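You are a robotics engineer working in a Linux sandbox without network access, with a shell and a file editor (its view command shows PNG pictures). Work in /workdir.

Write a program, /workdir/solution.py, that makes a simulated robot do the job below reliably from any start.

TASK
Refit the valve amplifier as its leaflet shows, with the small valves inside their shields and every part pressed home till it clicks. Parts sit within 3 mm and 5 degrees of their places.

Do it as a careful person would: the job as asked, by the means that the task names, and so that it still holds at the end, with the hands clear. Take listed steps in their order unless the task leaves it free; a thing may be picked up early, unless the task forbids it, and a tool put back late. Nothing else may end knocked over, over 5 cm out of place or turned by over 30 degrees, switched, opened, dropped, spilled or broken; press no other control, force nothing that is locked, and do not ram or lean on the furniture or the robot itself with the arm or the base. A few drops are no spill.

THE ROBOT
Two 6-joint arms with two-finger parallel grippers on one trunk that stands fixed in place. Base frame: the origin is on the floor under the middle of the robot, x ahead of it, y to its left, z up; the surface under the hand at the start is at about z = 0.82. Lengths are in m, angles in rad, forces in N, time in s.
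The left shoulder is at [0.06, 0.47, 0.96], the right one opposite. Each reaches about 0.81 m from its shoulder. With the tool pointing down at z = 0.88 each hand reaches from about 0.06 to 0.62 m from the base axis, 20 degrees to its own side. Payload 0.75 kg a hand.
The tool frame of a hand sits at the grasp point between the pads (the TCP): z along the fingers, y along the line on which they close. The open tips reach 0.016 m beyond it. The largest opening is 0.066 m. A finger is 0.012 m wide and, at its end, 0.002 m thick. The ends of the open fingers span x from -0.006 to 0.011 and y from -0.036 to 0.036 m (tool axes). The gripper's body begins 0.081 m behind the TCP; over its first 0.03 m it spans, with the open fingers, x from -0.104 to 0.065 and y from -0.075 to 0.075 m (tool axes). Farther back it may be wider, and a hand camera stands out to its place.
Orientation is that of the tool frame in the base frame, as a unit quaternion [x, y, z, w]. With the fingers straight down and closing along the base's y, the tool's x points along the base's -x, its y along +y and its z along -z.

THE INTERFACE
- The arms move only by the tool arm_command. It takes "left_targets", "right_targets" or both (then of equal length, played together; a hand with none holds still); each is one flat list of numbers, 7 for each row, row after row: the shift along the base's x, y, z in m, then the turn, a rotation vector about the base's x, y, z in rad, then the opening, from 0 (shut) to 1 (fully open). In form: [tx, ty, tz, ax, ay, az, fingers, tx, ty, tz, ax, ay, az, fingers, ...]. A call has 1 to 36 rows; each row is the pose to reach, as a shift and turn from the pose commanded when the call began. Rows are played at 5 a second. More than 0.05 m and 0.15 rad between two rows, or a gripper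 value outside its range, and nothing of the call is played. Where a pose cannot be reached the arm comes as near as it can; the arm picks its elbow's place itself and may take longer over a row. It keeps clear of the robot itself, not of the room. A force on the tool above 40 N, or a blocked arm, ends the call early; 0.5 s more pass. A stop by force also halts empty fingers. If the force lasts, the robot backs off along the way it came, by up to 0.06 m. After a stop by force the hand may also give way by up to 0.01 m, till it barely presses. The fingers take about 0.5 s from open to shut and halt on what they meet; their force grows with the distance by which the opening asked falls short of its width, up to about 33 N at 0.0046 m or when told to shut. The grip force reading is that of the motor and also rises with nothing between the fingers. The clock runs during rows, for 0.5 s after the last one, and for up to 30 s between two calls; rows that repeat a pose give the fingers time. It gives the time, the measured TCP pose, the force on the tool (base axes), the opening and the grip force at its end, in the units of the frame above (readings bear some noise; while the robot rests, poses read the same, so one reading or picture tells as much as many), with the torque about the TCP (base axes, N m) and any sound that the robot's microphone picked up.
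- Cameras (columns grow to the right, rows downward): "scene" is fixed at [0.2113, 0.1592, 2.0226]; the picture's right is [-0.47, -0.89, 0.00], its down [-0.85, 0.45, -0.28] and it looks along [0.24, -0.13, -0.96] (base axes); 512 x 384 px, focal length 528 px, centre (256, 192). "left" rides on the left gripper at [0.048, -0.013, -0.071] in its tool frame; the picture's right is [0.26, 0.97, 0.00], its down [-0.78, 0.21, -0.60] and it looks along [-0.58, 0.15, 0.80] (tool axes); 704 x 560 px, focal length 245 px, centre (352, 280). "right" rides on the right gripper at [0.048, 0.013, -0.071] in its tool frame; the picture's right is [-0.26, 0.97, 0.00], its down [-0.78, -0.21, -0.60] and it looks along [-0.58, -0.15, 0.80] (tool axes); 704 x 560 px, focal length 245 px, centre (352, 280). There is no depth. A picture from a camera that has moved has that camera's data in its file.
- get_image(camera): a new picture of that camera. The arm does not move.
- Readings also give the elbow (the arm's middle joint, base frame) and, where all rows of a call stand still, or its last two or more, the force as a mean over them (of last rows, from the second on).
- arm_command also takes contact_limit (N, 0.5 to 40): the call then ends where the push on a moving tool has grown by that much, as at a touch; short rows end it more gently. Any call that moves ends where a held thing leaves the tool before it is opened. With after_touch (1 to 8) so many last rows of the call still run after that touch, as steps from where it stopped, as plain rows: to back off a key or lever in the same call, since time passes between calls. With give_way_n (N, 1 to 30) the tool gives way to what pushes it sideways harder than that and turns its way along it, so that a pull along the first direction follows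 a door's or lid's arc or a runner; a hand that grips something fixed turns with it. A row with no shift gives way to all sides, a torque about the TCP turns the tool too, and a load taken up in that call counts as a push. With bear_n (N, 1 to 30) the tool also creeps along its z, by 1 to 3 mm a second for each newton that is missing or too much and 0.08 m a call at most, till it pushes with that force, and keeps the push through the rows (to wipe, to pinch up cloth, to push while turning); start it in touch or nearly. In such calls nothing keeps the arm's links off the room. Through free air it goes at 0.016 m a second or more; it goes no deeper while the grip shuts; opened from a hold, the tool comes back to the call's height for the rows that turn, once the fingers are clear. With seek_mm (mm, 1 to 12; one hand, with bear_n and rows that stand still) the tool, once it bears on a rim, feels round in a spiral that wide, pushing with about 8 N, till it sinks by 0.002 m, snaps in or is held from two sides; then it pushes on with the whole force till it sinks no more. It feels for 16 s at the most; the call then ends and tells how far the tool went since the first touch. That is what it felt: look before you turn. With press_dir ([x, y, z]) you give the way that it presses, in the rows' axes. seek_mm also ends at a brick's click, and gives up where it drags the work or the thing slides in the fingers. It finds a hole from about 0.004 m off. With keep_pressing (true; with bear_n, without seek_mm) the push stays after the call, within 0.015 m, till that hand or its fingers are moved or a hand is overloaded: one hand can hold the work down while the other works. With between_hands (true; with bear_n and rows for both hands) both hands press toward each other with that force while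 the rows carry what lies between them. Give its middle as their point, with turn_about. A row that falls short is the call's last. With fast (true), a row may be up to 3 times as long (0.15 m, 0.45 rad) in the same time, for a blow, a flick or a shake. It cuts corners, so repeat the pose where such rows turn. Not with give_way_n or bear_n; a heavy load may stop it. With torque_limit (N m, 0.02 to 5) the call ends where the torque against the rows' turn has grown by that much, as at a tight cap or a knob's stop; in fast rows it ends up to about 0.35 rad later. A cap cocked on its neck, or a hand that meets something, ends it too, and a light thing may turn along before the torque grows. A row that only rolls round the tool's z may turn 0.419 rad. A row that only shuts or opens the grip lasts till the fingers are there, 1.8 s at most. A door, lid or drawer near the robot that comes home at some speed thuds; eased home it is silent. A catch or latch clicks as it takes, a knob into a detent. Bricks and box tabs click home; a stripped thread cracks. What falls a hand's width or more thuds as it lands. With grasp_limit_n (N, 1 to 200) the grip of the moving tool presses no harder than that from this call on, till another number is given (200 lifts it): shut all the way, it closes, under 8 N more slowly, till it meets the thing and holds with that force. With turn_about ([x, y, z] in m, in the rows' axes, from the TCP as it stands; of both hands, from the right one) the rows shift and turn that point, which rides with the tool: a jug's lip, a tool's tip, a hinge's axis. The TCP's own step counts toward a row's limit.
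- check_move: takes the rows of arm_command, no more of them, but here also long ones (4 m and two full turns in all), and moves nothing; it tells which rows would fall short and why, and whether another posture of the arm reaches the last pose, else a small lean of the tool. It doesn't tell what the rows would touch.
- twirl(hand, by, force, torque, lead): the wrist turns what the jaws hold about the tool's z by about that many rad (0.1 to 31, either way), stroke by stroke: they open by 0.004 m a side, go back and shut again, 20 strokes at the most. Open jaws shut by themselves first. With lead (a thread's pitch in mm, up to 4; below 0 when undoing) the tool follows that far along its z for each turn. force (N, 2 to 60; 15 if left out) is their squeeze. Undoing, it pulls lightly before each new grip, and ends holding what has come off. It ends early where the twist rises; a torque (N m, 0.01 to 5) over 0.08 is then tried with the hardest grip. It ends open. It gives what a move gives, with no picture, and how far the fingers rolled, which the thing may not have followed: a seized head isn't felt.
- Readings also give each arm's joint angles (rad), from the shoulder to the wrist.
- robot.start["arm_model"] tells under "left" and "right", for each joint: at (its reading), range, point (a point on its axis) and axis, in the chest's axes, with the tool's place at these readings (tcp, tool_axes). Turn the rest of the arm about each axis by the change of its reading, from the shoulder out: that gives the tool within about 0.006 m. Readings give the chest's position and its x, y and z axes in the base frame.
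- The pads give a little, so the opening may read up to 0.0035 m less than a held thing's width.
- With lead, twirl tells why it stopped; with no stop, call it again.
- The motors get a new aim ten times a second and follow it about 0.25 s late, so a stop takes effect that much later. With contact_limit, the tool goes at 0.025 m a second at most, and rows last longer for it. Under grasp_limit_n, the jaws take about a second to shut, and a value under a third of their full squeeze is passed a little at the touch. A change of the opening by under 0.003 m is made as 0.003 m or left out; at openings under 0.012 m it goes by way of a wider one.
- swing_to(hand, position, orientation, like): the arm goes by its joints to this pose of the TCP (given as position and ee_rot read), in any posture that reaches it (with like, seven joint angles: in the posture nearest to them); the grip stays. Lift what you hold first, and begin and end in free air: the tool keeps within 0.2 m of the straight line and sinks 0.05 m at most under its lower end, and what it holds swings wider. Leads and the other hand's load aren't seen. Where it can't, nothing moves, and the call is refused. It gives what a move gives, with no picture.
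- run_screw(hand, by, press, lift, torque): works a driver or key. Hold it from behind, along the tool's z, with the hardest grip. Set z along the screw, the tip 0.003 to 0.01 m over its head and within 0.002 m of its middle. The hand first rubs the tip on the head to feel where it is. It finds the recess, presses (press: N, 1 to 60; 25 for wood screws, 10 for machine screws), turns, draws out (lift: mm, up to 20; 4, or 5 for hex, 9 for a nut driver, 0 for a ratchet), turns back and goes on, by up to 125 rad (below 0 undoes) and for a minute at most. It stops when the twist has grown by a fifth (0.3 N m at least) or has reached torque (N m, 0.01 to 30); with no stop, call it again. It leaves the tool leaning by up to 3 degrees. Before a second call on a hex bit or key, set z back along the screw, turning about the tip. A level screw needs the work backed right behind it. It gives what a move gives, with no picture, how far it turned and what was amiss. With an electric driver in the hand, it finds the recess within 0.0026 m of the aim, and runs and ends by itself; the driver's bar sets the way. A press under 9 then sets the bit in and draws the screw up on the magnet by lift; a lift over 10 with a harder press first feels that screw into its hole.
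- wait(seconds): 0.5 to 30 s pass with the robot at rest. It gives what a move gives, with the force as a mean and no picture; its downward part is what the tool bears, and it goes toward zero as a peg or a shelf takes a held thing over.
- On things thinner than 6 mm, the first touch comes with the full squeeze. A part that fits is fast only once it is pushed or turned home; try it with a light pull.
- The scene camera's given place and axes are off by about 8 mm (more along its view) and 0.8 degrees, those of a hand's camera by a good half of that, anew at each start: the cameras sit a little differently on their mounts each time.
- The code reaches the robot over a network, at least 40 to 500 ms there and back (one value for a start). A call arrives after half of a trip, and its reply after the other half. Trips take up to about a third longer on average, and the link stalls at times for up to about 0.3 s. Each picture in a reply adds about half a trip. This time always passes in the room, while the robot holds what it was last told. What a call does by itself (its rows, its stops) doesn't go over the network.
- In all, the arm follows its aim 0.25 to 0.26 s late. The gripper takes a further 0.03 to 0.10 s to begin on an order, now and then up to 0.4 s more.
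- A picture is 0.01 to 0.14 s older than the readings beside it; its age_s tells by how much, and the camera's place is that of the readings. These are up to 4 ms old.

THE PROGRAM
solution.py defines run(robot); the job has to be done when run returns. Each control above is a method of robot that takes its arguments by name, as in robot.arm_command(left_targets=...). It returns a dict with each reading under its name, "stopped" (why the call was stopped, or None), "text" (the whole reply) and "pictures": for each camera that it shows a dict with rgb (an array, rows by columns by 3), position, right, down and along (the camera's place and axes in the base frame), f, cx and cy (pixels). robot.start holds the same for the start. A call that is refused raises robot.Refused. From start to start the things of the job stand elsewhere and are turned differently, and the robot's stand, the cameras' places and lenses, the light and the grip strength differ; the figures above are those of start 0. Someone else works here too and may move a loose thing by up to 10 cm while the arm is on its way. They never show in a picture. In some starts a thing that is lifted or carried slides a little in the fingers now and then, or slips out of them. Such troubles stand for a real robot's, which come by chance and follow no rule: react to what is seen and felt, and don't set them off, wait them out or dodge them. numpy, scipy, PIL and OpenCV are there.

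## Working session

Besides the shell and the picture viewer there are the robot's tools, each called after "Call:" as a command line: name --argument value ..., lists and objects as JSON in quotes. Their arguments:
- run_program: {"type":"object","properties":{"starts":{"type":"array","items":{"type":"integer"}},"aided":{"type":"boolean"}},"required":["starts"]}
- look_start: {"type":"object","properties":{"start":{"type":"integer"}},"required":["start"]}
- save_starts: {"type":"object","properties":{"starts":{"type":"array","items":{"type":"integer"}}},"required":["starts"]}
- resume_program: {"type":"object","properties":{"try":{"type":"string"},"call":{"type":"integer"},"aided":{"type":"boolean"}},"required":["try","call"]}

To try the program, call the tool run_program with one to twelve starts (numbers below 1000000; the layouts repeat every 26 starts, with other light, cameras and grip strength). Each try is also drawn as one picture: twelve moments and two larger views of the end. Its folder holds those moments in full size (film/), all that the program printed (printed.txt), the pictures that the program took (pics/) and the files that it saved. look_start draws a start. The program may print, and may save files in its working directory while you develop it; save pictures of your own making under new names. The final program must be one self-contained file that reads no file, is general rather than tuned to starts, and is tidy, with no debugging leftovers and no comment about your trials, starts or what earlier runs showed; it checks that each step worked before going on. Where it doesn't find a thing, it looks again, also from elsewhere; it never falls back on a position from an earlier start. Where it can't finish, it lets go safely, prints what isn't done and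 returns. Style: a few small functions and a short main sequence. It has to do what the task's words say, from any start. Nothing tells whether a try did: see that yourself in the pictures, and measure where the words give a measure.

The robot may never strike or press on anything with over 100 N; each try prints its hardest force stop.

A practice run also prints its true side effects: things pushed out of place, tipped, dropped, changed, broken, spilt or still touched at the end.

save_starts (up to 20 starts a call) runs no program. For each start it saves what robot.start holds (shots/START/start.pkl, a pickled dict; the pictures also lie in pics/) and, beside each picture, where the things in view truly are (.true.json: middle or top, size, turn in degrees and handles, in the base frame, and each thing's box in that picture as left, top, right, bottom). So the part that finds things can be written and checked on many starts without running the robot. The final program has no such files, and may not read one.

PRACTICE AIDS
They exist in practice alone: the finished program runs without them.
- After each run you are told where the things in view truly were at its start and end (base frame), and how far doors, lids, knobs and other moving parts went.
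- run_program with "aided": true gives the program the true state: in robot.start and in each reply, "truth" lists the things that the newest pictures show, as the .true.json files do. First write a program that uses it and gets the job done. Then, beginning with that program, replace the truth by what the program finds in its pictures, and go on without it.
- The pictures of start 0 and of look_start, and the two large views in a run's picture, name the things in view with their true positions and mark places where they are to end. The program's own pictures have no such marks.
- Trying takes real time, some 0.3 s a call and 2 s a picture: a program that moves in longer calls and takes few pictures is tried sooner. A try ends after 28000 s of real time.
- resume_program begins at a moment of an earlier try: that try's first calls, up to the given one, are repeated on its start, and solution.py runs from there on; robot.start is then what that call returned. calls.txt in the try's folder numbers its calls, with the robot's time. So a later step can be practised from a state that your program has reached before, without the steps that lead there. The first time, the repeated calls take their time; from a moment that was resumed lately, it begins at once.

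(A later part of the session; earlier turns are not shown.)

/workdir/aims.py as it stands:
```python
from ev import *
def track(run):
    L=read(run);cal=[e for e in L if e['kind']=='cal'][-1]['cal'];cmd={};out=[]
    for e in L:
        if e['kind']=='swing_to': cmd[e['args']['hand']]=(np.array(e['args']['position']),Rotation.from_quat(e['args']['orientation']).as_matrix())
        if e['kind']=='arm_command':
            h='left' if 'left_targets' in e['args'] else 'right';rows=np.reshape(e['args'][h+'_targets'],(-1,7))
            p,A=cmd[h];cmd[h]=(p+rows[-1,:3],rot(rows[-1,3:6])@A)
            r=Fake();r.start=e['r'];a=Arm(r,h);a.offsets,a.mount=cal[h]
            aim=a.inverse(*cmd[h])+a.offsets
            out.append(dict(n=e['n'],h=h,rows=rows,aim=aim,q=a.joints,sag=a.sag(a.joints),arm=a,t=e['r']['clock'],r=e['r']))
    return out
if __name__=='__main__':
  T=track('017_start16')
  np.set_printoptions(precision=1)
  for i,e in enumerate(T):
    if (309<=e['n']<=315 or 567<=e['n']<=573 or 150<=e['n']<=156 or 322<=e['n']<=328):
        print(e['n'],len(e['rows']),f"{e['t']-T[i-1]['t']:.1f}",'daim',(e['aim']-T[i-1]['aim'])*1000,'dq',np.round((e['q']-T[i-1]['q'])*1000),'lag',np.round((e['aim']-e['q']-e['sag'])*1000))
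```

View /workdir/runs/018_start1/film.png

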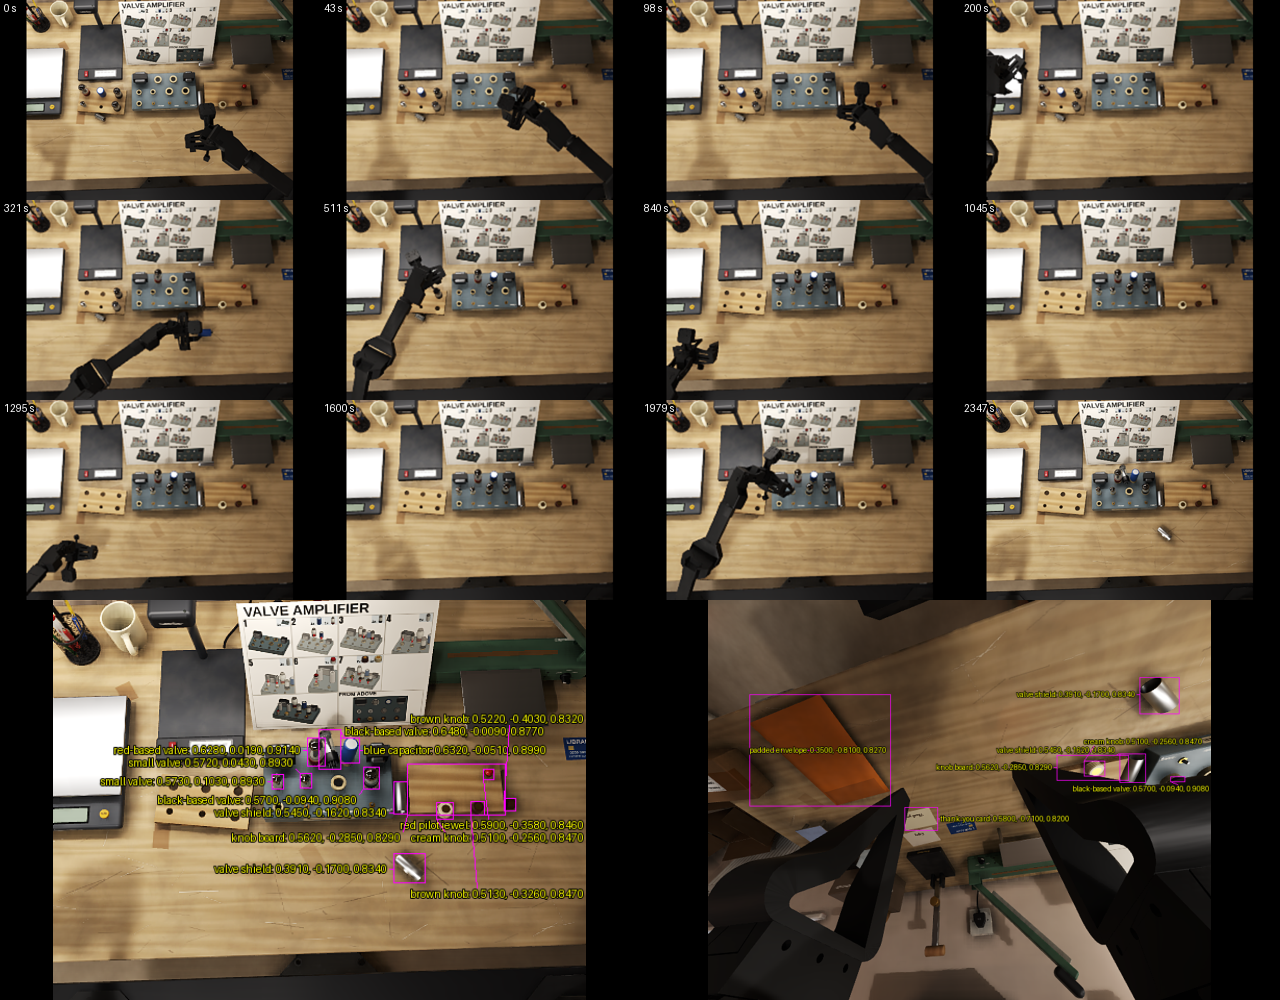

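```bash
cd /workdir; cat > t.py <<'E'
from aims import *
import sys
np.set_printoptions(precision=2)
for run in sorted(glob.glob('runs/018*')):
    run=run[5:];T=track(run);last={}
    for e in T:
        a=e['arm'];lag=e['aim']-e['q']-e['sag'];txt=[l for l in e['r']['text'].splitlines() if not l.startswith(('left','right','chest','clock','heard: snap'))]
        if np.nanmax(np.r_[0,abs(lag)])>.15 or txt:
            print(run[4:],e['n'],e['h'],len(e['rows']),'from',last.get(e['h']),'q',e['q'],'aim',e['aim'],[t[:130] for t in txt])
        last[e['h']]=e['q']
E
python t.py | cut -c1-420
```

```text
start1 438 left 10 from [-0.28 -0.31  2.49 -0.06  0.91  1.26] q [-0.25 -0.69  2.65 -0.05  1.13  1.27] aim [ 0.27 -1.12  2.91 -0.43  1.16  1.56] []
start1 440 left 36 from [-0.25 -0.69  2.65 -0.05  1.13  1.27] q [-0.3  -0.74  2.64  0.17  0.93 -1.56] aim [-0.79 -0.5   2.63  0.47  1.2  -2.59] []
start1 442 left 26 from [-0.3  -0.74  2.64  0.17  0.93 -1.56] q [-0.01 -0.12  1.53 -0.15  1.98  0.29] aim [-0.18 -0.44  1.85  0.02  1.61 -0.17] []
start1 443 left 2 from [-0.01 -0.12  1.53 -0.15  1.98  0.29] q [-0.01 -0.12  1.53 -0.15  1.98  0.29] aim [-0.18 -0.44  1.85  0.02  1.61 -0.17] []
start1 445 left 23 from [-0.01 -0.12  1.53 -0.15  1.98  0.29] q [-0.01  0.06  1.33 -0.17  2.19  0.44] aim [ 0.74  0.64  1.03 -0.01  0.86  0.18] []
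start1 447 left 33 from [-0.01  0.06  1.33 -0.17  2.19  0.44] q [-0.02  0.06  1.33 -0.17  2.19  0.44] aim [ 0.88  0.73  0.8  -0.4   1.08  0.53] []
start1 449 left 36 from [-0.02  0.06  1.33 -0.17  2.19  0.44] q [-0.03  0.07  1.33 -0.18  2.19  0.44] aim [ 0.33  0.33  1.26  0.4   1.3  -1.07] []
start1 450 left 8 from [-0.03  0.07  1.33 -0.18  2.19  0.44] q [ 0.23  0.09  1.3  -0.08  1.87  0.43] aim [ 0.44  0.62  0.93  0.53  1.13 -1.42] []
start1 452 left 27 from [ 0.23  0.09  1.3  -0.08  1.87  0.43] q [ 0.08  0.17  1.18 -0.09  2.19  0.57] aim [-0.18 -0.45  1.87  0.02  1.61 -0.18] []
start1 460 left 19 from [ 0.08  0.17  1.18 -0.09  2.19  0.57] q [ 0.08  0.17  1.18 -0.09  2.19  0.57] aim [ 0.43  0.59  0.81 -0.02  1.89  0.14] []
start1 462 left 20 from [ 0.08  0.17  1.18 -0.09  2.19  0.57] q [ 0.07  0.17  1.18 -0.1   2.2   0.58] aim [ 0.69  0.46  1.2  -0.51  1.12  1.52] []
start1 464 left 22 from [ 0.07  0.17  1.18 -0.1   2.2   0.58] q [ 0.06  0.17  1.18 -0.1   2.19  0.58] aim [ 0.72  0.68  0.79 -0.32  1.6   1.25] []
start1 466 left 24 from [ 0.06  0.17  1.18 -0.1   2.19  0.58] q [ 0.05  0.17  1.19 -0.11  2.19  0.57] aim [ 0.32 -0.48  2.44  0.1   0.5   0.12] []
start1 468 left 33 from [ 0.05  0.17  1.19 -0.11  2.19  0.57] q [ 0.05  0.17  1.19 -0.12  2.19  0.57] aim [ 0.13  0.02  1.89  0.33  0.89 -0.76] []
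start1 470 left 36 from [ 0.05  0.17  1.19 -0.12  2.19  0.57] q [ 0.05  0.17  1.19 -0.11  2.19  0.57] aim [ 0.06  0.25  1.21  0.23  1.55 -1.4 ] []
start1 471 left 5 from [ 0.05  0.17  1.19 -0.11  2.19  0.57] q [ 0.07  0.51  0.98 -0.09  2.06  0.61] aim [ 0.08  0.64  0.89  0.23  1.47 -1.39] []
start1 473 left 36 from [ 0.07  0.51  0.98 -0.09  2.06  0.61] q [-0.    0.54  0.98  0.    2.19  0.89] aim [ 0.04  0.54  0.94  0.08  1.79 -0.94] []
start1 474 left 10 from [-0.    0.54  0.98  0.    2.19  0.89] q [ 0.11  0.43  1.11 -0.18  1.84  0.09] aim [ 0.03  0.56  0.92  0.18  1.63 -1.86] []
start1 476 left 36 from [ 0.11  0.43  1.11 -0.18  1.84  0.09] q [ 0.43  0.5   1.14 -0.27  1.94  0.53] aim [ 0.36  0.56  1.   -0.07  1.61 -1.43] []
start1 477 left 3 from [ 0.43  0.5   1.14 -0.27  1.94  0.53] q [ 0.49  0.5   1.17 -0.31  1.87  0.39] aim [ 0.39  0.57  0.99 -0.06  1.59 -1.61] []
start1 479 left 29 from [ 0.49  0.5   1.17 -0.31  1.87  0.39] q [-0.64 -0.37  1.8   0.17  2.07  1.32] aim [-0.18 -0.45  1.87  0.02  1.61 -0.18] []
start1 497 left 36 from [-0.64 -0.37  1.8   0.17  2.07  1.32] q [-1.42 -0.46  1.85  0.36  2.19  2.57] aim [0.97 0.25 1.38 0.1  1.53 1.27] []
start1 498 left 5 from [-1.42 -0.46  1.85  0.36  2.19  2.57] q [-1.   -0.69  2.07  0.5   2.01  3.01] aim [0.98 0.65 0.83 0.1  1.68 1.3 ] []
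start1 501 left 29 from [-1.01 -0.64  2.04  0.5   1.98  3.06] q [0.94 0.16 1.48 0.18 1.65 1.91] aim [ 0.95  0.23  1.36 -0.02  1.51  0.91] []
start1 503 left 20 from [0.94 0.16 1.48 0.18 1.65 1.91] q [0.57 0.19 1.58 0.29 1.68 1.66] aim [0.6  0.26 1.43 0.14 1.53 0.69] []
start1 505 left 36 from [0.57 0.19 1.58 0.29 1.68 1.66] q [-0.03  0.11  1.71  0.36  1.55 -0.47] aim [-0.08  0.27  1.56  0.62  1.53 -1.55] []
start1 506 left 5 from [-0.03  0.11  1.71  0.36  1.55 -0.47] q [-0.15  0.06  1.79  0.42  1.4  -0.96] aim [-0.18  0.29  1.56  0.67  1.5  -2.04] []
start1 508 left 21 from [-0.15  0.06  1.79  0.42  1.4  -0.96] q [-0.28 -0.44  1.84 -0.05  1.89  0.71] aim [-0.18 -0.45  1.85  0.02  1.61 -0.17] []
start1 518 left 27 from [-0.28 -0.44  1.84 -0.05  1.89  0.71] q [ 1.39 -0.8   2.62 -0.26  1.36  2.01] aim [ 1.27 -0.74  2.68 -0.51  1.07  1.02] []
start1 520 left 26 from [ 1.39 -0.8   2.62 -0.26  1.36  2.01] q [ 1.36 -0.91  2.64 -0.12  1.4   2.37] aim [ 0.68 -1.08  2.74 -0.06  1.03  0.02] []
start1 522 left 36 from [ 1.36 -0.91  2.64 -0.12  1.4   2.37] q [ 1.11 -0.97  2.68  0.17  1.38  2.64] aim [-0.18 -0.44  1.85  0.02  1.61 -0.18] []
start1 523 left 1 from [ 1.11 -0.97  2.68  0.17  1.38  2.64] q [ 1.11 -0.97  2.68  0.17  1.38  2.64] aim [-0.18 -0.44  1.85  0.02  1.61 -0.18] []
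start1 537 left 36 from [ 1.11 -0.97  2.68  0.17  1.38  2.64] q [ 1.11 -0.97  2.68  0.17  1.38  2.64] aim [ 0.17 -0.61  2.04  0.06  1.61  0.65] []
start1 538 left 7 from [ 1.11 -0.97  2.68  0.17  1.38  2.64] q [ 0.79 -0.97  2.66  0.12  1.51  2.18] aim [-0.18 -0.44  1.85  0.02  1.61 -0.18] []
start1 539 left 2 from [ 0.79 -0.97  2.66  0.12  1.51  2.18] q [ 0.79 -0.97  2.66  0.12  1.51  2.18] aim [-0.18 -0.44  1.85  0.02  1.61 -0.18] []
start1 542 left 36 from [ 0.79 -0.97  2.66  0.12  1.51  2.18] q [ 1.04 -0.94  2.68  0.16  1.36  2.55] aim [ 0.91  0.28  1.44 -0.45  0.94  0.7 ] []
start1 543 left 6 from [ 1.04 -0.94  2.68  0.16  1.36  2.55] q [ 0.92 -0.37  2.51  0.16  1.01  2.34] aim [ 0.88  0.73  0.8  -0.4   1.08  0.53] []
start1 545 left 36 from [ 0.92 -0.37  2.51  0.16  1.01  2.34] q [ 0.72 -0.66  2.75  0.46  1.08  2.29] aim [0.82 0.02 1.82 0.02 0.9  0.95] []
start1 546 left 12 from [ 0.72 -0.66  2.75  0.46  1.08  2.29] q [0.82 0.07 2.16 0.05 0.82 1.96] aim [ 0.73  0.64  1.03 -0.01  0.86  0.18] []
start1 548 left 36 from [0.82 0.07 2.16 0.05 0.82 1.96] q [ 0.69 -0.02  2.46  0.51  0.75  1.99] aim [0.77 0.37 1.57 0.02 0.84 1.03] []
start1 549 left 36 from [ 0.69 -0.02  2.46  0.51  0.75  1.99] q [ 0.69 -0.02  2.46  0.51  0.75  1.99] aim [0.81 0.09 2.11 0.05 0.82 1.88] []
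start1 550 left 36 from [ 0.69 -0.02  2.46  0.51  0.75  1.99] q [ 0.69 -0.02  2.46  0.51  0.75  1.99] aim [0.7  0.11 1.95 0.2  0.88 0.98] []
start1 551 left 36 from [ 0.69 -0.02  2.46  0.51  0.75  1.99] q [ 0.66 -0.02  2.25  0.32  0.9   1.33] aim [ 0.58  0.16  1.75  0.36  0.95 -0.05] []
start1 552 left 26 from [ 0.66 -0.02  2.25  0.32  0.9   1.33] q [0.55 0.14 1.88 0.27 0.66 0.05] aim [ 0.44  0.62  0.93  0.53  1.13 -1.42] []
start1 554 left 36 from [0.55 0.14 1.88 0.27 0.66 0.05] q [0.61 0.06 2.07 0.16 0.74 1.01] aim [ 0.51  0.32  1.51  0.37  0.84 -0.5 ] []
start1 555 left 36 from [0.61 0.06 2.07 0.16 0.74 1.01] q [-0.01 -0.47  2.32  0.05  1.26  1.12] aim [ 0.15 -0.2   1.86  0.13  1.18 -0.08] []
start1 556 left 6 from [-0.01 -0.47  2.32  0.05  1.26  1.12] q [-0.63 -0.66  2.25 -0.13  1.63  0.71] aim [-0.18 -0.45  1.85  0.02  1.61 -0.18] []
start1 564 left 36 from [-0.63 -0.66  2.25 -0.13  1.63  0.71] q [0.56 0.35 1.65 0.26 1.47 2.35] aim [0.61 0.78 0.61 0.09 1.87 1.14] []
start1 565 left 1 from [0.56 0.35 1.65 0.26 1.47 2.35] q [0.56 0.35 1.65 0.26 1.47 2.35] aim [0.61 0.78 0.61 0.09 1.87 1.14] []
start1 567 left 36 from [0.56 0.35 1.65 0.26 1.47 2.35] q [0.49 0.19 2.11 0.47 1.18 2.94] aim [0.58 0.5  1.26 0.2  1.62 1.91] []
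start1 568 left 36 from [0.49 0.19 2.11 0.47 1.18 2.94] q [0.46 0.13 2.26 0.53 1.09 3.07] aim [0.61 0.34 1.45 0.19 1.54 2.24] []
start1 569 left 29 from [0.46 0.13 2.26 0.53 1.09 3.07] q [ 0.56  0.26  1.76 -0.06  1.16  2.49] aim [ 0.61  0.53  1.   -0.23  1.39  1.27] []
start1 571 left 36 from [ 0.56  0.26  1.76 -0.06  1.16  2.49] q [0.41 0.15 2.19 0.26 0.84 2.93] aim [ 0.57  0.34  1.5  -0.12  1.24  2.08] []
start1 572 left 36 from [0.41 0.15 2.19 0.26 0.84 2.93] q [0.35 0.06 2.33 0.42 0.65 3.03] aim [ 0.55 -0.12  2.11 -0.05  1.14  2.37] ['stops so far: 1, the hardest at 40 N', 'stopped in row 15 (left hand): the force on the tool passed its limit at 40 N (the readings are from after the stop); the commande']
start1 575 left 36 from [0.35 0.06 2.33 0.42 0.65 3.03] q [-0.18 -0.44  1.88  0.02  1.61 -0.18] aim [-0.18 -0.45  1.85  0.02  1.61 -0.18] ['stops so far: 1, the hardest at 40 N']
start1 576 left 1 from [-0.18 -0.44  1.88  0.02  1.61 -0.18] q [-0.18 -0.44  1.88  0.02  1.61 -0.18] aim [-0.18 -0.45  1.85  0.02  1.61 -0.18] ['stops so far: 1, the hardest at 40 N']
start1 577 left 2 from [-0.18 -0.44  1.88  0.02  1.61 -0.18] q [-0.18 -0.44  1.88  0.02  1.61 -0.18] aim [-0.18 -0.45  1.85  0.02  1.61 -0.18] ['stops so far: 1, the hardest at 40 N']
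start1 578 right 2 from [-0.18 -0.44  1.87  0.02  1.61 -0.18] q [-0.18 -0.44  1.87  0.02  1.62 -0.18] aim [-0.18 -0.45  1.86  0.02  1.61 -0.18] ['stops so far: 1, the hardest at 40 N']
start1 579 left 19 from [-0.18 -0.44  1.88  0.02  1.61 -0.18] q [ 0.74  0.65  1.05 -0.    0.86  0.18] aim [ 0.74  0.64  1.03 -0.01  0.86  0.18] ['stops so far: 1, the hardest at 40 N']
start1 581 left 7 from [ 0.74  0.65  1.05 -0.    0.86  0.18] q [ 0.89  0.73  0.83 -0.41  1.08  0.54] aim [ 0.88  0.73  0.8  -0.4   1.08  0.53] ['stops so far: 1, the hardest at 40 N']
start1 583 left 16 from [ 0.89  0.73  0.83 -0.41  1.08  0.54] q [ 0.43  0.64  0.94  0.52  1.13 -1.42] aim [ 0.43  0.6   0.94  0.53  1.13 -1.42] ['stops so far: 1, the hardest at 40 N']
start1 585 left 23 from [ 0.43  0.64  0.94  0.52  1.13 -1.42] q [-0.18 -0.44  1.87  0.02  1.61 -0.18] aim [-0.18 -0.45  1.87  0.02  1.61 -0.17] ['stops so far: 1, the hardest at 40 N']
start1 586 right 20 from [-0.18 -0.44  1.87  0.02  1.62 -0.18] q [ 0.81  0.78  0.48 -0.32  1.44  1.17] aim [nan nan nan nan nan nan] ['stops so far: 1, the hardest at 40 N']
start1 588 right 4 from [ 0.81  0.78  0.48 -0.32  1.44  1.17] q [ 0.84  0.81  0.55 -0.35  1.19  1.16] aim [ 0.84  0.8   0.56 -0.36  1.18  1.15] ['stops so far: 1, the hardest at 40 N']
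start1 590 right 23 from [ 0.84  0.81  0.55 -0.35  1.19  1.16] q [ 0.44  0.8   0.58  0.63  1.49 -1.48] aim [ 0.43  0.77  0.56  0.64  1.5  -1.49] ['stops so far: 1, the hardest at 40 N']
start1 592 right 26 from [ 0.44  0.8   0.58  0.63  1.49 -1.48] q [-0.19 -0.44  1.87  0.02  1.61 -0.18] aim [-0.18 -0.45  1.87  0.02  1.61 -0.17] ['stops so far: 1, the hardest at 40 N']
start1 593 left 13 from [-0.18 -0.44  1.87  0.02  1.61 -0.18] q [ 0.12  0.02  1.89  0.32  0.9  -0.77] aim [ 0.13  0.02  1.87  0.33  0.89 -0.75] ['stops so far: 1, the hardest at 40 N']
start1 595 left 11 from [ 0.12  0.02  1.89  0.32  0.9  -0.77] q [ 0.32 -0.47  2.44  0.1   0.51  0.12] aim [ 0.32 -0.48  2.44  0.1   0.5   0.13] ['stops so far: 1, the hardest at 40 N']
start1 597 left 14 from [ 0.32 -0.47  2.44  0.1   0.51  0.12] q [ 0.61  0.54  1.02 -0.23  1.39  1.27] aim [ 0.61  0.53  1.   -0.23  1.39  1.27] ['stops so far: 1, the hardest at 40 N']
start1 599 left 8 from [ 0.61  0.54  1.02 -0.23  1.39  1.27] q [0.6  0.78 0.64 0.09 1.85 1.14] aim [0.6  0.78 0.61 0.09 1.87 1.14] ['stops so far: 1, the hardest at 40 N']
start1 601 left 11 from [0.6  0.78 0.64 0.09 1.85 1.14] q [ 0.43  0.59  0.82 -0.02  1.88  0.15] aim [ 0.42  0.56  0.81 -0.02  1.89  0.14] ['stops so far: 1, the hardest at 40 N']
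start1 603 left 14 from [ 0.43  0.59  0.82 -0.02  1.88  0.15] q [ 0.07  0.65  0.91  0.22  1.47 -1.4 ] aim [ 0.07  0.64  0.9   0.23  1.47 -1.4 ] ['stops so far: 1, the hardest at 40 N']
start1 605 left 6 from [ 0.07  0.65  0.91  0.22  1.47 -1.4 ] q [ 0.04  0.57  0.92  0.17  1.64 -1.85] aim [ 0.03  0.53  0.93  0.17  1.63 -1.86] ['stops so far: 1, the hardest at 40 N']
start1 607 left 6 from [ 0.04  0.57  0.92  0.17  1.64 -1.85] q [ 0.39  0.58  1.01 -0.06  1.59 -1.6 ] aim [ 0.39  0.57  1.01 -0.06  1.59 -1.6 ] ['stops so far: 1, the hardest at 40 N']
start1 609 left 24 from [ 0.39  0.58  1.01 -0.06  1.59 -1.6 ] q [-0.18 -0.44  1.87  0.02  1.61 -0.18] aim [-0.18 -0.45  1.87  0.02  1.61 -0.17] ['stops so far: 1, the hardest at 40 N']
start1 610 right 11 from [-0.19 -0.44  1.87  0.02  1.61 -0.18] q [ 0.46  0.1   1.88 -0.12  0.9   0.3 ] aim [ 0.46  0.09  1.88 -0.13  0.9   0.31] ['stops so far: 1, the hardest at 40 N']
start1 612 right 7 from [ 0.46  0.1   1.88 -0.12  0.9   0.3 ] q [ 0.68  0.32  1.55 -0.2   1.    0.85] aim [ 0.68  0.31  1.53 -0.2   1.01  0.85] ['stops so far: 1, the hardest at 40 N']
start1 614 right 14 from [ 0.68  0.32  1.55 -0.2   1.    0.85] q [ 0.55  0.77  0.74 -0.48  1.65  1.34] aim [ 0.54  0.77  0.71 -0.49  1.66  1.33] ['stops so far: 1, the hardest at 40 N']
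start1 616 right 6 from [ 0.55  0.77  0.74 -0.48  1.65  1.34] q [ 0.46  0.8   0.6  -0.    1.75  1.32] aim [0.46 0.79 0.57 0.   1.75 1.32] ['stops so far: 1, the hardest at 40 N']
start1 618 right 22 from [ 0.46  0.8   0.6  -0.    1.75  1.32] q [ 0.36  0.16  1.68  0.16  0.98 -0.42] aim [ 0.35  0.13  1.68  0.17  0.97 -0.43] ['stops so far: 1, the hardest at 40 N']
start1 620 right 10 from [ 0.36  0.16  1.68  0.16  0.98 -0.42] q [ 0.2   0.54  1.17 -0.03  1.5  -0.78] aim [ 0.19  0.54  1.14 -0.03  1.5  -0.79] ['stops so far: 1, the hardest at 40 N']
start1 622 right 7 from [ 0.2   0.54  1.17 -0.03  1.5  -0.78] q [ 0.14  0.72  0.85  0.28  1.54 -1.01] aim [ 0.14  0.71  0.83  0.29  1.54 -1.02] ['stops so far: 1, the hardest at 40 N']
start1 624 right 11 from [ 0.14  0.72  0.85  0.28  1.54 -1.01] q [ 0.12  0.3   1.47  0.06  1.35 -1.47] aim [ 0.13  0.27  1.47  0.06  1.35 -1.47] ['stops so far: 1, the hardest at 40 N']
start1 626 right 20 from [ 0.12  0.3   1.47  0.06  1.35 -1.47] q [-0.18 -0.44  1.87  0.02  1.61 -0.18] aim [-0.18 -0.45  1.87  0.02  1.61 -0.17] ['stops so far: 1, the hardest at 40 N']
start1 627 left 7 from [-0.18 -0.44  1.87  0.02  1.61 -0.18] q [ 0.32 -0.28  1.97 -0.    1.5  -0.27] aim [ 0.32 -0.28  1.96 -0.    1.5  -0.27] ['stops so far: 1, the hardest at 40 N']
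start1 629 left 13 from [ 0.32 -0.28  1.97 -0.    1.5  -0.27] q [ 1.19  0.22  1.41 -0.21  1.42  1.09] aim [ 1.18  0.22  1.38 -0.21  1.42  1.1 ] ['stops so far: 1, the hardest at 40 N']
start1 631 left 10 from [ 1.19  0.22  1.41 -0.21  1.42  1.09] q [ 1.75 -0.21  2.23 -0.77  1.37  1.84] aim [ 1.75 -0.22  2.22 -0.78  1.37  1.84] ['stops so far: 1, the hardest at 40 N']
start1 633 left 31 from [ 1.75 -0.21  2.23 -0.77  1.37  1.84] q [-0.64 -0.36  2.42  0.4   1.1  -2.12] aim [-0.64 -0.37  2.41  0.41  1.1  -2.13] ['stops so far: 1, the hardest at 40 N']
start1 635 left 16 from [-0.64 -0.36  2.42  0.4   1.1  -2.12] q [-0.18 -0.44  1.87  0.02  1.61 -0.18] aim [-0.18 -0.45  1.85  0.02  1.61 -0.17] ['stops so far: 1, the hardest at 40 N']
start1 636 right 9 from [-0.18 -0.44  1.87  0.02  1.61 -0.18] q [ 0.8  -0.6   2.53 -0.44  1.05  0.75] aim [ 0.81 -0.6   2.52 -0.44  1.05  0.76] ['stops so far: 1, the hardest at 40 N']
start1 638 right 9 from [ 0.8  -0.6   2.53 -0.44  1.05  0.75] q [ 0.66 -0.03  1.78  0.01  1.45  0.35] aim [ 0.65 -0.03  1.76  0.01  1.45  0.34] ['stops so far: 1, the hardest at 40 N']
start1 640 right 10 from [ 0.66 -0.03  1.78  0.01  1.45  0.35] q [ 1.08  0.58  0.99 -0.07  1.54  0.99] aim [ 1.07  0.59  0.94 -0.07  1.56  0.99] ['stops so far: 1, the hardest at 40 N']
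start1 642 right 26 from [ 1.08  0.58  0.99 -0.07  1.54  0.99] q [-0.63  0.03  2.1   0.64  1.2  -2.27] aim [-0.63  0.02  2.1   0.65  1.2  -2.28] ['stops so far: 1, the hardest at 40 N']
< truncated lines 94-515 >
...   1.34  1.72] q [ 0.97  0.91  0.95 -0.89  1.33  1.72] aim [ 0.96  0.92  0.96 -0.86  1.33  1.72] ['stops so far: 2, the hardest at 48 N']
start11 731 right 4 from [ 0.97  0.91  0.95 -0.89  1.33  1.72] q [ 0.97  0.91  0.96 -0.89  1.32  1.74] aim [ 0.96  0.95  0.97 -0.86  1.31  1.74] ['stops so far: 2, the hardest at 48 N']
start11 732 right 3 from [ 0.97  0.91  0.96 -0.89  1.32  1.74] q [ 0.97  0.91  0.96 -0.89  1.32  1.75] aim [ 0.96  0.97  0.98 -0.85  1.3   1.75] ['stops so far: 2, the hardest at 48 N']
start11 733 right 2 from [ 0.97  0.91  0.96 -0.89  1.32  1.75] q [ 0.97  0.91  0.96 -0.9   1.32  1.75] aim [ 0.96  0.98  0.98 -0.84  1.3   1.75] ['stops so far: 2, the hardest at 48 N']
start11 734 right 5 from [ 0.97  0.91  0.96 -0.9   1.32  1.75] q [ 0.98  0.91  0.96 -0.9   1.32  1.75] aim [ 0.97  0.89  0.95 -0.91  1.33  1.75] ['stops so far: 2, the hardest at 48 N']
start11 736 left 8 from [ 0.65  0.67  0.76  0.28  1.06 -0.21] q [ 0.58  0.88  0.48  0.59  1.25 -0.75] aim [nan nan nan nan nan nan] ['stops so far: 2, the hardest at 48 N']
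start11 738 right 8 from [ 0.98  0.91  0.96 -0.9   1.32  1.75] q [ 0.96  0.88  0.94 -0.89  1.34  1.7 ] aim [ 0.95  0.84  0.93 -0.9   1.34  1.7 ] ['stops so far: 2, the hardest at 48 N']
start11 739 left 22 from [ 0.58  0.88  0.48  0.59  1.25 -0.75] q [-0.18 -0.44  1.87  0.02  1.61 -0.18] aim [-0.18 -0.45  1.87  0.02  1.61 -0.17] ['stops so far: 2, the hardest at 48 N']
start11 740 right 3 from [ 0.96  0.88  0.94 -0.89  1.34  1.7 ] q [ 0.96  0.87  0.93 -0.89  1.35  1.69] aim [ 0.95  0.83  0.92 -0.9   1.36  1.69] ['stops so far: 2, the hardest at 48 N']
start11 741 right 2 from [ 0.96  0.87  0.93 -0.89  1.35  1.69] q [ 0.96  0.87  0.93 -0.89  1.35  1.69] aim [ 0.95  0.83  0.92 -0.9   1.36  1.69] ['stops so far: 2, the hardest at 48 N']
start11 743 left 19 from [-0.18 -0.44  1.87  0.02  1.61 -0.18] q [ 0.65  0.68  0.73  0.28  1.07 -0.2 ] aim [ 0.65  0.68  0.71  0.28  1.07 -0.2 ] ['stops so far: 2, the hardest at 48 N']
start11 745 left 19 from [ 0.65  0.68  0.73  0.28  1.07 -0.2 ] q [-0.18 -0.44  1.87  0.02  1.61 -0.18] aim [-0.18 -0.45  1.87  0.02  1.61 -0.17] ['stops so far: 2, the hardest at 48 N']
start11 746 right 11 from [ 0.96  0.87  0.93 -0.89  1.35  1.69] q [ 1.02  0.94  0.99 -1.2   1.41  1.9 ] aim [ 1.03  0.93  0.99 -1.21  1.41  1.9 ] ['stops so far: 2, the hardest at 48 N']
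start11 747 right 2 from [ 1.02  0.94  0.99 -1.2   1.41  1.9 ] q [ 1.02  0.94  0.99 -1.2   1.41  1.9 ] aim [ 1.03  0.93  0.99 -1.21  1.41  1.9 ] ['stops so far: 2, the hardest at 48 N']
start11 749 left 21 from [-0.18 -0.44  1.87  0.02  1.61 -0.18] q [ 0.67  0.79  0.65  0.36  0.94 -0.74] aim [ 0.67  0.78  0.63  0.36  0.94 -0.74] ['stops so far: 2, the hardest at 48 N']
start11 751 right 4 from [ 1.02  0.94  0.99 -1.2   1.41  1.9 ] q [ 1.02  0.95  1.   -1.2   1.4   1.91] aim [ 1.01  0.94  1.   -1.21  1.4   1.92] ['stops so far: 2, the hardest at 48 N']
start11 752 right 2 from [ 1.02  0.95  1.   -1.2   1.4   1.91] q [ 1.02  0.96  1.   -1.21  1.39  1.92] aim [ 1.01  0.94  1.   -1.22  1.39  1.92] ['stops so far: 2, the hardest at 48 N']
start11 753 right 2 from [ 1.02  0.96  1.   -1.21  1.39  1.92] q [ 1.02  0.96  1.   -1.21  1.39  1.92] aim [ 1.01  0.94  1.   -1.22  1.4   1.93] ['stops so far: 2, the hardest at 48 N']
start11 754 right 2 from [ 1.02  0.96  1.   -1.21  1.39  1.92] q [ 1.02  0.96  1.   -1.2   1.4   1.91] aim [ 1.01  0.94  0.98 -1.2   1.4   1.91] ['stops so far: 2, the hardest at 48 N']
start11 755 right 2 from [ 1.02  0.96  1.   -1.2   1.4   1.91] q [ 1.02  0.96  0.99 -1.2   1.4   1.91] aim [ 1.01  0.94  0.97 -1.2   1.41  1.91] ['stops so far: 2, the hardest at 48 N']
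start11 756 right 4 from [ 1.02  0.96  0.99 -1.2   1.4   1.91] q [ 1.02  0.96  1.01 -1.2   1.39  1.93] aim [ 1.02  0.95  1.   -1.21  1.39  1.93] ['stops so far: 2, the hardest at 48 N']
start11 757 right 1 from [ 1.02  0.96  1.01 -1.2   1.39  1.93] q [ 1.02  0.96  1.01 -1.2   1.39  1.93] aim [ 1.02  0.96  1.   -1.2   1.39  1.92] ['stops so far: 2, the hardest at 48 N']
start11 758 right 2 from [ 1.02  0.96  1.01 -1.2   1.39  1.93] q [ 1.02  0.96  1.01 -1.2   1.39  1.93] aim [ 1.02  0.96  1.   -1.2   1.39  1.92] ['stops so far: 2, the hardest at 48 N']
start11 759 right 2 from [ 1.02  0.96  1.01 -1.2   1.39  1.93] q [ 1.02  0.96  1.01 -1.21  1.39  1.93] aim [ 1.02  0.98  1.   -1.18  1.39  1.92] ['stops so far: 2, the hardest at 48 N']
start11 760 right 2 from [ 1.02  0.96  1.01 -1.21  1.39  1.93] q [ 1.03  0.98  1.   -1.19  1.39  1.93] aim [ 1.02  0.99  1.01 -1.17  1.38  1.92] ['stops so far: 2, the hardest at 48 N']
start11 761 right 4 from [ 1.03  0.98  1.   -1.19  1.39  1.93] q [ 1.03  0.98  1.   -1.2   1.39  1.95] aim [ 1.02  1.02  1.01 -1.17  1.37  1.94] ['stops so far: 2, the hardest at 48 N']
start11 762 right 2 from [ 1.03  0.98  1.   -1.2   1.39  1.95] q [ 1.03  0.98  1.   -1.2   1.39  1.95] aim [ 1.02  1.03  1.01 -1.16  1.37  1.94] ['stops so far: 2, the hardest at 48 N']
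start11 763 right 2 from [ 1.03  0.98  1.   -1.2   1.39  1.95] q [ 1.03  0.98  1.   -1.2   1.4   1.95] aim [ 1.02  1.04  1.02 -1.14  1.37  1.94] ['stops so far: 2, the hardest at 48 N']
start11 764 right 2 from [ 1.03  0.98  1.   -1.2   1.4   1.95] q [ 1.03  0.99  1.   -1.2   1.4   1.95] aim [ 1.02  1.05  1.02 -1.13  1.36  1.94] ['stops so far: 3, the hardest at 48 N', 'stopped in row 2 (right hand): the force on the tool passed its limit at 40 N (the readings are from after the stop); the commande']
start11 767 right 2 from [ 1.03  0.99  1.   -1.2   1.4   1.95] q [ 1.03  0.99  1.   -1.2   1.4   1.94] aim [ 1.03  0.96  0.99 -1.22  1.4   1.94] ['stops so far: 3, the hardest at 48 N']
start11 769 left 9 from [ 0.67  0.79  0.65  0.36  0.94 -0.74] q [ 0.59  0.9   0.57  0.75  1.36 -1.6 ] aim [ 0.59  0.89  0.55  0.77  1.37 -1.61] ['stops so far: 3, the hardest at 48 N']
start11 771 right 6 from [ 1.03  0.99  1.   -1.2   1.4   1.94] q [ 1.02  0.95  1.   -1.2   1.39  1.91] aim [ 1.01  0.91  0.99 -1.21  1.4   1.91] ['stops so far: 3, the hardest at 48 N']
start11 772 left 32 from [ 0.59  0.9   0.57  0.75  1.36 -1.6 ] q [-0.18 -0.44  1.87  0.02  1.62 -0.18] aim [-0.18 -0.45  1.87  0.02  1.61 -0.17] ['stops so far: 3, the hardest at 48 N']
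start11 773 right 2 from [ 1.02  0.95  1.   -1.2   1.39  1.91] q [ 1.02  0.95  1.   -1.2   1.4   1.9 ] aim [ 1.01  0.9   0.99 -1.21  1.4   1.9 ] ['stops so far: 3, the hardest at 48 N']
start11 774 right 2 from [ 1.02  0.95  1.   -1.2   1.4   1.9 ] q [ 1.02  0.95  1.   -1.2   1.4   1.9 ] aim [ 1.01  0.9   0.99 -1.21  1.4   1.9 ] ['stops so far: 3, the hardest at 48 N']
start11 776 left 21 from [-0.18 -0.44  1.87  0.02  1.62 -0.18] q [ 0.67  0.82  0.59  0.35  0.97 -0.72] aim [ 0.67  0.8   0.6   0.36  0.95 -0.73] ['stops so far: 3, the hardest at 48 N']
start11 778 right 5 from [ 1.02  0.95  1.   -1.2   1.4   1.9 ] q [ 1.02  0.96  1.   -1.22  1.39  1.91] aim [ 1.01  0.95  0.98 -1.23  1.4   1.92] ['stops so far: 3, the hardest at 48 N']
start11 779 right 3 from [ 1.02  0.96  1.   -1.22  1.39  1.91] q [ 1.02  0.97  1.   -1.22  1.4   1.92] aim [ 1.01  0.95  0.98 -1.23  1.4   1.93] ['stops so far: 3, the hardest at 48 N']
start11 780 right 2 from [ 1.02  0.97  1.   -1.22  1.4   1.92] q [ 1.02  0.97  1.   -1.21  1.4   1.92] aim [ 1.02  0.96  0.99 -1.22  1.4   1.92] ['stops so far: 3, the hardest at 48 N']
start11 781 right 2 from [ 1.02  0.97  1.   -1.21  1.4   1.92] q [ 1.02  0.97  1.   -1.22  1.39  1.92] aim [ 1.02  0.97  0.99 -1.21  1.39  1.93] ['stops so far: 3, the hardest at 48 N']
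start11 782 right 2 from [ 1.02  0.97  1.   -1.22  1.39  1.92] q [ 1.02  0.97  1.   -1.22  1.39  1.93] aim [ 1.02  0.99  0.99 -1.2   1.39  1.93] ['stops so far: 3, the hardest at 48 N']
start11 783 right 2 from [ 1.02  0.97  1.   -1.22  1.39  1.93] q [ 1.02  0.98  0.99 -1.22  1.4   1.93] aim [ 1.02  1.    1.   -1.19  1.39  1.93] ['stops so far: 3, the hardest at 48 N']
start11 784 right 2 from [ 1.02  0.98  0.99 -1.22  1.4   1.93] q [ 1.02  0.99  0.99 -1.21  1.39  1.93] aim [ 1.02  1.01  1.   -1.18  1.38  1.93] ['stops so far: 3, the hardest at 48 N']
start11 785 right 4 from [ 1.02  0.99  0.99 -1.21  1.39  1.93] q [ 1.02  1.    0.99 -1.22  1.4   1.94] aim [ 1.02  1.04  1.01 -1.17  1.37  1.95] ['stops so far: 3, the hardest at 48 N']
start11 786 right 2 from [ 1.02  1.    0.99 -1.22  1.4   1.94] q [ 1.02  1.    0.99 -1.22  1.4   1.95] aim [ 1.02  1.05  1.01 -1.16  1.37  1.95] ['stops so far: 3, the hardest at 48 N']
start11 787 right 2 from [ 1.02  1.    0.99 -1.22  1.4   1.95] q [ 1.02  1.    0.99 -1.22  1.4   1.95] aim [ 1.02  1.06  1.01 -1.15  1.37  1.95] ['stops so far: 3, the hardest at 48 N']
start11 788 right 5 from [ 1.02  1.    0.99 -1.22  1.4   1.95] q [ 1.02  1.    0.99 -1.22  1.4   1.95] aim [ 1.02  0.97  0.98 -1.23  1.4   1.95] ['stops so far: 3, the hardest at 48 N']
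start11 790 left 10 from [ 0.67  0.82  0.59  0.35  0.97 -0.72] q [ 0.59  0.94  0.49  0.75  1.39 -1.58] aim [ 0.58  0.93  0.48  0.76  1.39 -1.59] ['stops so far: 3, the hardest at 48 N']
start11 792 right 6 from [ 1.02  1.    0.99 -1.22  1.4   1.95] q [ 1.02  0.96  1.   -1.22  1.4   1.92] aim [ 1.01  0.92  0.99 -1.22  1.4   1.91] ['stops so far: 3, the hardest at 48 N']
start11 793 left 35 from [ 0.59  0.94  0.49  0.75  1.39 -1.58] q [-0.18 -0.44  1.87  0.02  1.62 -0.18] aim [-0.18 -0.45  1.87  0.02  1.61 -0.18] ['stops so far: 3, the hardest at 48 N']
start11 794 right 3 from [ 1.02  0.96  1.   -1.22  1.4   1.92] q [ 1.02  0.94  1.   -1.21  1.4   1.9 ] aim [ 1.02  0.9   1.   -1.22  1.41  1.9 ] ['stops so far: 3, the hardest at 48 N']
start11 795 right 2 from [ 1.02  0.94  1.   -1.21  1.4   1.9 ] q [ 1.02  0.94  1.   -1.21  1.4   1.9 ] aim [ 1.02  0.9   1.   -1.22  1.41  1.9 ] ['stops so far: 3, the hardest at 48 N']
start11 797 left 21 from [-0.18 -0.44  1.87  0.02  1.62 -0.18] q [ 0.67  0.8   0.63  0.35  0.95 -0.73] aim [ 0.67  0.8   0.6   0.36  0.95 -0.73] ['stops so far: 3, the hardest at 48 N']
start11 799 right 5 from [ 1.02  0.94  1.   -1.21  1.4   1.9 ] q [ 1.02  0.96  1.   -1.22  1.41  1.92] aim [ 1.03  0.95  0.98 -1.24  1.41  1.93] ['stops so far: 3, the hardest at 48 N']
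start11 800 right 3 from [ 1.02  0.96  1.   -1.22  1.41  1.92] q [ 1.02  0.97  0.99 -1.23  1.41  1.92] aim [ 1.03  0.95  0.99 -1.24  1.41  1.94] ['stops so far: 3, the hardest at 48 N']
start11 801 right 2 from [ 1.02  0.97  0.99 -1.23  1.41  1.92] q [ 1.02  0.97  1.   -1.23  1.4   1.93] aim [ 1.02  0.96  0.99 -1.23  1.41  1.93] ['stops so far: 3, the hardest at 48 N']
start11 802 right 2 from [ 1.02  0.97  1.   -1.23  1.4   1.93] q [ 1.02  0.99  1.   -1.22  1.4   1.93] aim [ 1.02  0.97  1.   -1.22  1.4   1.94] ['stops so far: 3, the hardest at 48 N']
start11 803 right 4 from [ 1.02  0.99  1.   -1.22  1.4   1.93] q [ 1.02  0.99  1.   -1.23  1.4   1.96] aim [ 1.02  1.    1.   -1.22  1.39  1.96] ['stops so far: 3, the hardest at 48 N']
start11 804 right 2 from [ 1.02  0.99  1.   -1.23  1.4   1.96] q [ 1.02  0.99  1.   -1.23  1.41  1.96] aim [ 1.02  1.02  1.   -1.21  1.39  1.96] ['stops so far: 3, the hardest at 48 N']
start11 805 right 2 from [ 1.02  0.99  1.   -1.23  1.41  1.96] q [ 1.02  1.    1.   -1.24  1.41  1.97] aim [ 1.02  1.03  1.01 -1.2   1.39  1.96] ['stops so far: 3, the hardest at 48 N']
start11 806 right 2 from [ 1.02  1.    1.   -1.24  1.41  1.97] q [ 1.02  1.    1.   -1.24  1.41  1.97] aim [ 1.02  1.04  1.01 -1.18  1.38  1.96] ['stops so far: 3, the hardest at 48 N']
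start11 807 right 2 from [ 1.02  1.    1.   -1.24  1.41  1.97] q [ 1.02  1.    1.   -1.24  1.41  1.97] aim [ 1.02  1.05  1.01 -1.17  1.38  1.96] ['stops so far: 3, the hardest at 48 N']
start11 808 right 2 from [ 1.02  1.    1.   -1.24  1.41  1.97] q [ 1.02  1.    1.   -1.24  1.41  1.96] aim [ 1.02  1.06  1.02 -1.16  1.38  1.96] ['stops so far: 3, the hardest at 48 N']
start11 809 right 5 from [ 1.02  1.    1.   -1.24  1.41  1.96] q [ 1.03  1.    1.   -1.24  1.41  1.96] aim [ 1.02  0.97  0.99 -1.25  1.41  1.96] ['stops so far: 3, the hardest at 48 N']
start11 811 left 9 from [ 0.67  0.8   0.63  0.35  0.95 -0.73] q [ 0.6   0.93  0.52  0.75  1.38 -1.59] aim [ 0.59  0.93  0.48  0.76  1.38 -1.59] ['stops so far: 3, the hardest at 48 N']
start11 813 right 7 from [ 1.03  1.    1.   -1.24  1.41  1.96] q [ 1.03  0.95  1.   -1.23  1.41  1.92] aim [ 1.02  0.92  0.98 -1.24  1.41  1.92] ['stops so far: 3, the hardest at 48 N']
start11 814 left 34 from [ 0.6   0.93  0.52  0.75  1.38 -1.59] q [-0.18 -0.44  1.87  0.02  1.61 -0.18] aim [-0.18 -0.45  1.87  0.02  1.61 -0.17] ['stops so far: 3, the hardest at 48 N']
start11 815 right 9 from [ 1.03  0.95  1.   -1.23  1.41  1.92] q [ 1.01  0.82  1.25 -1.32  1.22  1.98] aim [ 1.01  0.81  1.25 -1.33  1.22  1.99] ['stops so far: 3, the hardest at 48 N']
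start11 816 right 2 from [ 1.01  0.82  1.25 -1.32  1.22  1.98] q [ 1.01  0.82  1.25 -1.32  1.22  1.98] aim [ 1.01  0.81  1.25 -1.33  1.22  1.99] ['stops so far: 3, the hardest at 48 N']
start11 818 left 21 from [-0.18 -0.44  1.87  0.02  1.61 -0.18] q [ 0.67  0.81  0.62  0.35  0.95 -0.74] aim [ 0.67  0.8   0.6   0.36  0.95 -0.73] ['stops so far: 3, the hardest at 48 N']
start11 820 left 21 from [ 0.67  0.81  0.62  0.35  0.95 -0.74] q [-0.18 -0.44  1.87  0.02  1.61 -0.18] aim [-0.18 -0.45  1.87  0.02  1.61 -0.17] ['stops so far: 3, the hardest at 48 N']
start11 821 left 2 from [-0.18 -0.44  1.87  0.02  1.61 -0.18] q [-0.18 -0.44  1.87  0.02  1.61 -0.18] aim [-0.18 -0.45  1.87  0.02  1.61 -0.17] ['stops so far: 3, the hardest at 48 N']
start11 822 left 2 from [-0.18 -0.44  1.87  0.02  1.61 -0.18] q [-0.18 -0.44  1.87  0.02  1.61 -0.18] aim [-0.18 -0.45  1.87  0.02  1.61 -0.17] ['stops so far: 3, the hardest at 48 N']
start11 823 left 2 from [-0.18 -0.44  1.87  0.02  1.61 -0.18] q [-0.18 -0.44  1.87  0.02  1.61 -0.18] aim [-0.18 -0.45  1.87  0.02  1.61 -0.17] ['stops so far: 3, the hardest at 48 N']
start11 824 left 2 from [-0.18 -0.44  1.87  0.02  1.61 -0.18] q [-0.18 -0.44  1.87  0.02  1.61 -0.18] aim [-0.18 -0.45  1.87  0.02  1.61 -0.17] ['stops so far: 3, the hardest at 48 N']
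start11 825 left 2 from [-0.18 -0.44  1.87  0.02  1.61 -0.18] q [-0.18 -0.44  1.87  0.02  1.61 -0.18] aim [-0.18 -0.45  1.87  0.02  1.61 -0.17] ['stops so far: 3, the hardest at 48 N']
start11 826 left 2 from [-0.18 -0.44  1.87  0.02  1.61 -0.18] q [-0.18 -0.44  1.87  0.02  1.61 -0.18] aim [-0.18 -0.45  1.87  0.02  1.61 -0.17] ['stops so far: 3, the hardest at 48 N']
start11 827 left 2 from [-0.18 -0.44  1.87  0.02  1.61 -0.18] q [-0.18 -0.44  1.87  0.02  1.61 -0.18] aim [-0.18 -0.45  1.87  0.02  1.61 -0.17] ['stops so far: 3, the hardest at 48 N']
start11 828 left 2 from [-0.18 -0.44  1.87  0.02  1.61 -0.18] q [-0.18 -0.44  1.87  0.02  1.61 -0.18] aim [-0.18 -0.45  1.87  0.02  1.61 -0.17] ['stops so far: 3, the hardest at 48 N']
start5 479 left 34 from [ 1.02  0.94  1.08 -1.26  1.39  1.99] q [-0.18 -0.44  1.87  0.01  1.61 -0.18] aim [-0.18 -0.45  1.87  0.02  1.61 -0.18] ['heard: pop']
```

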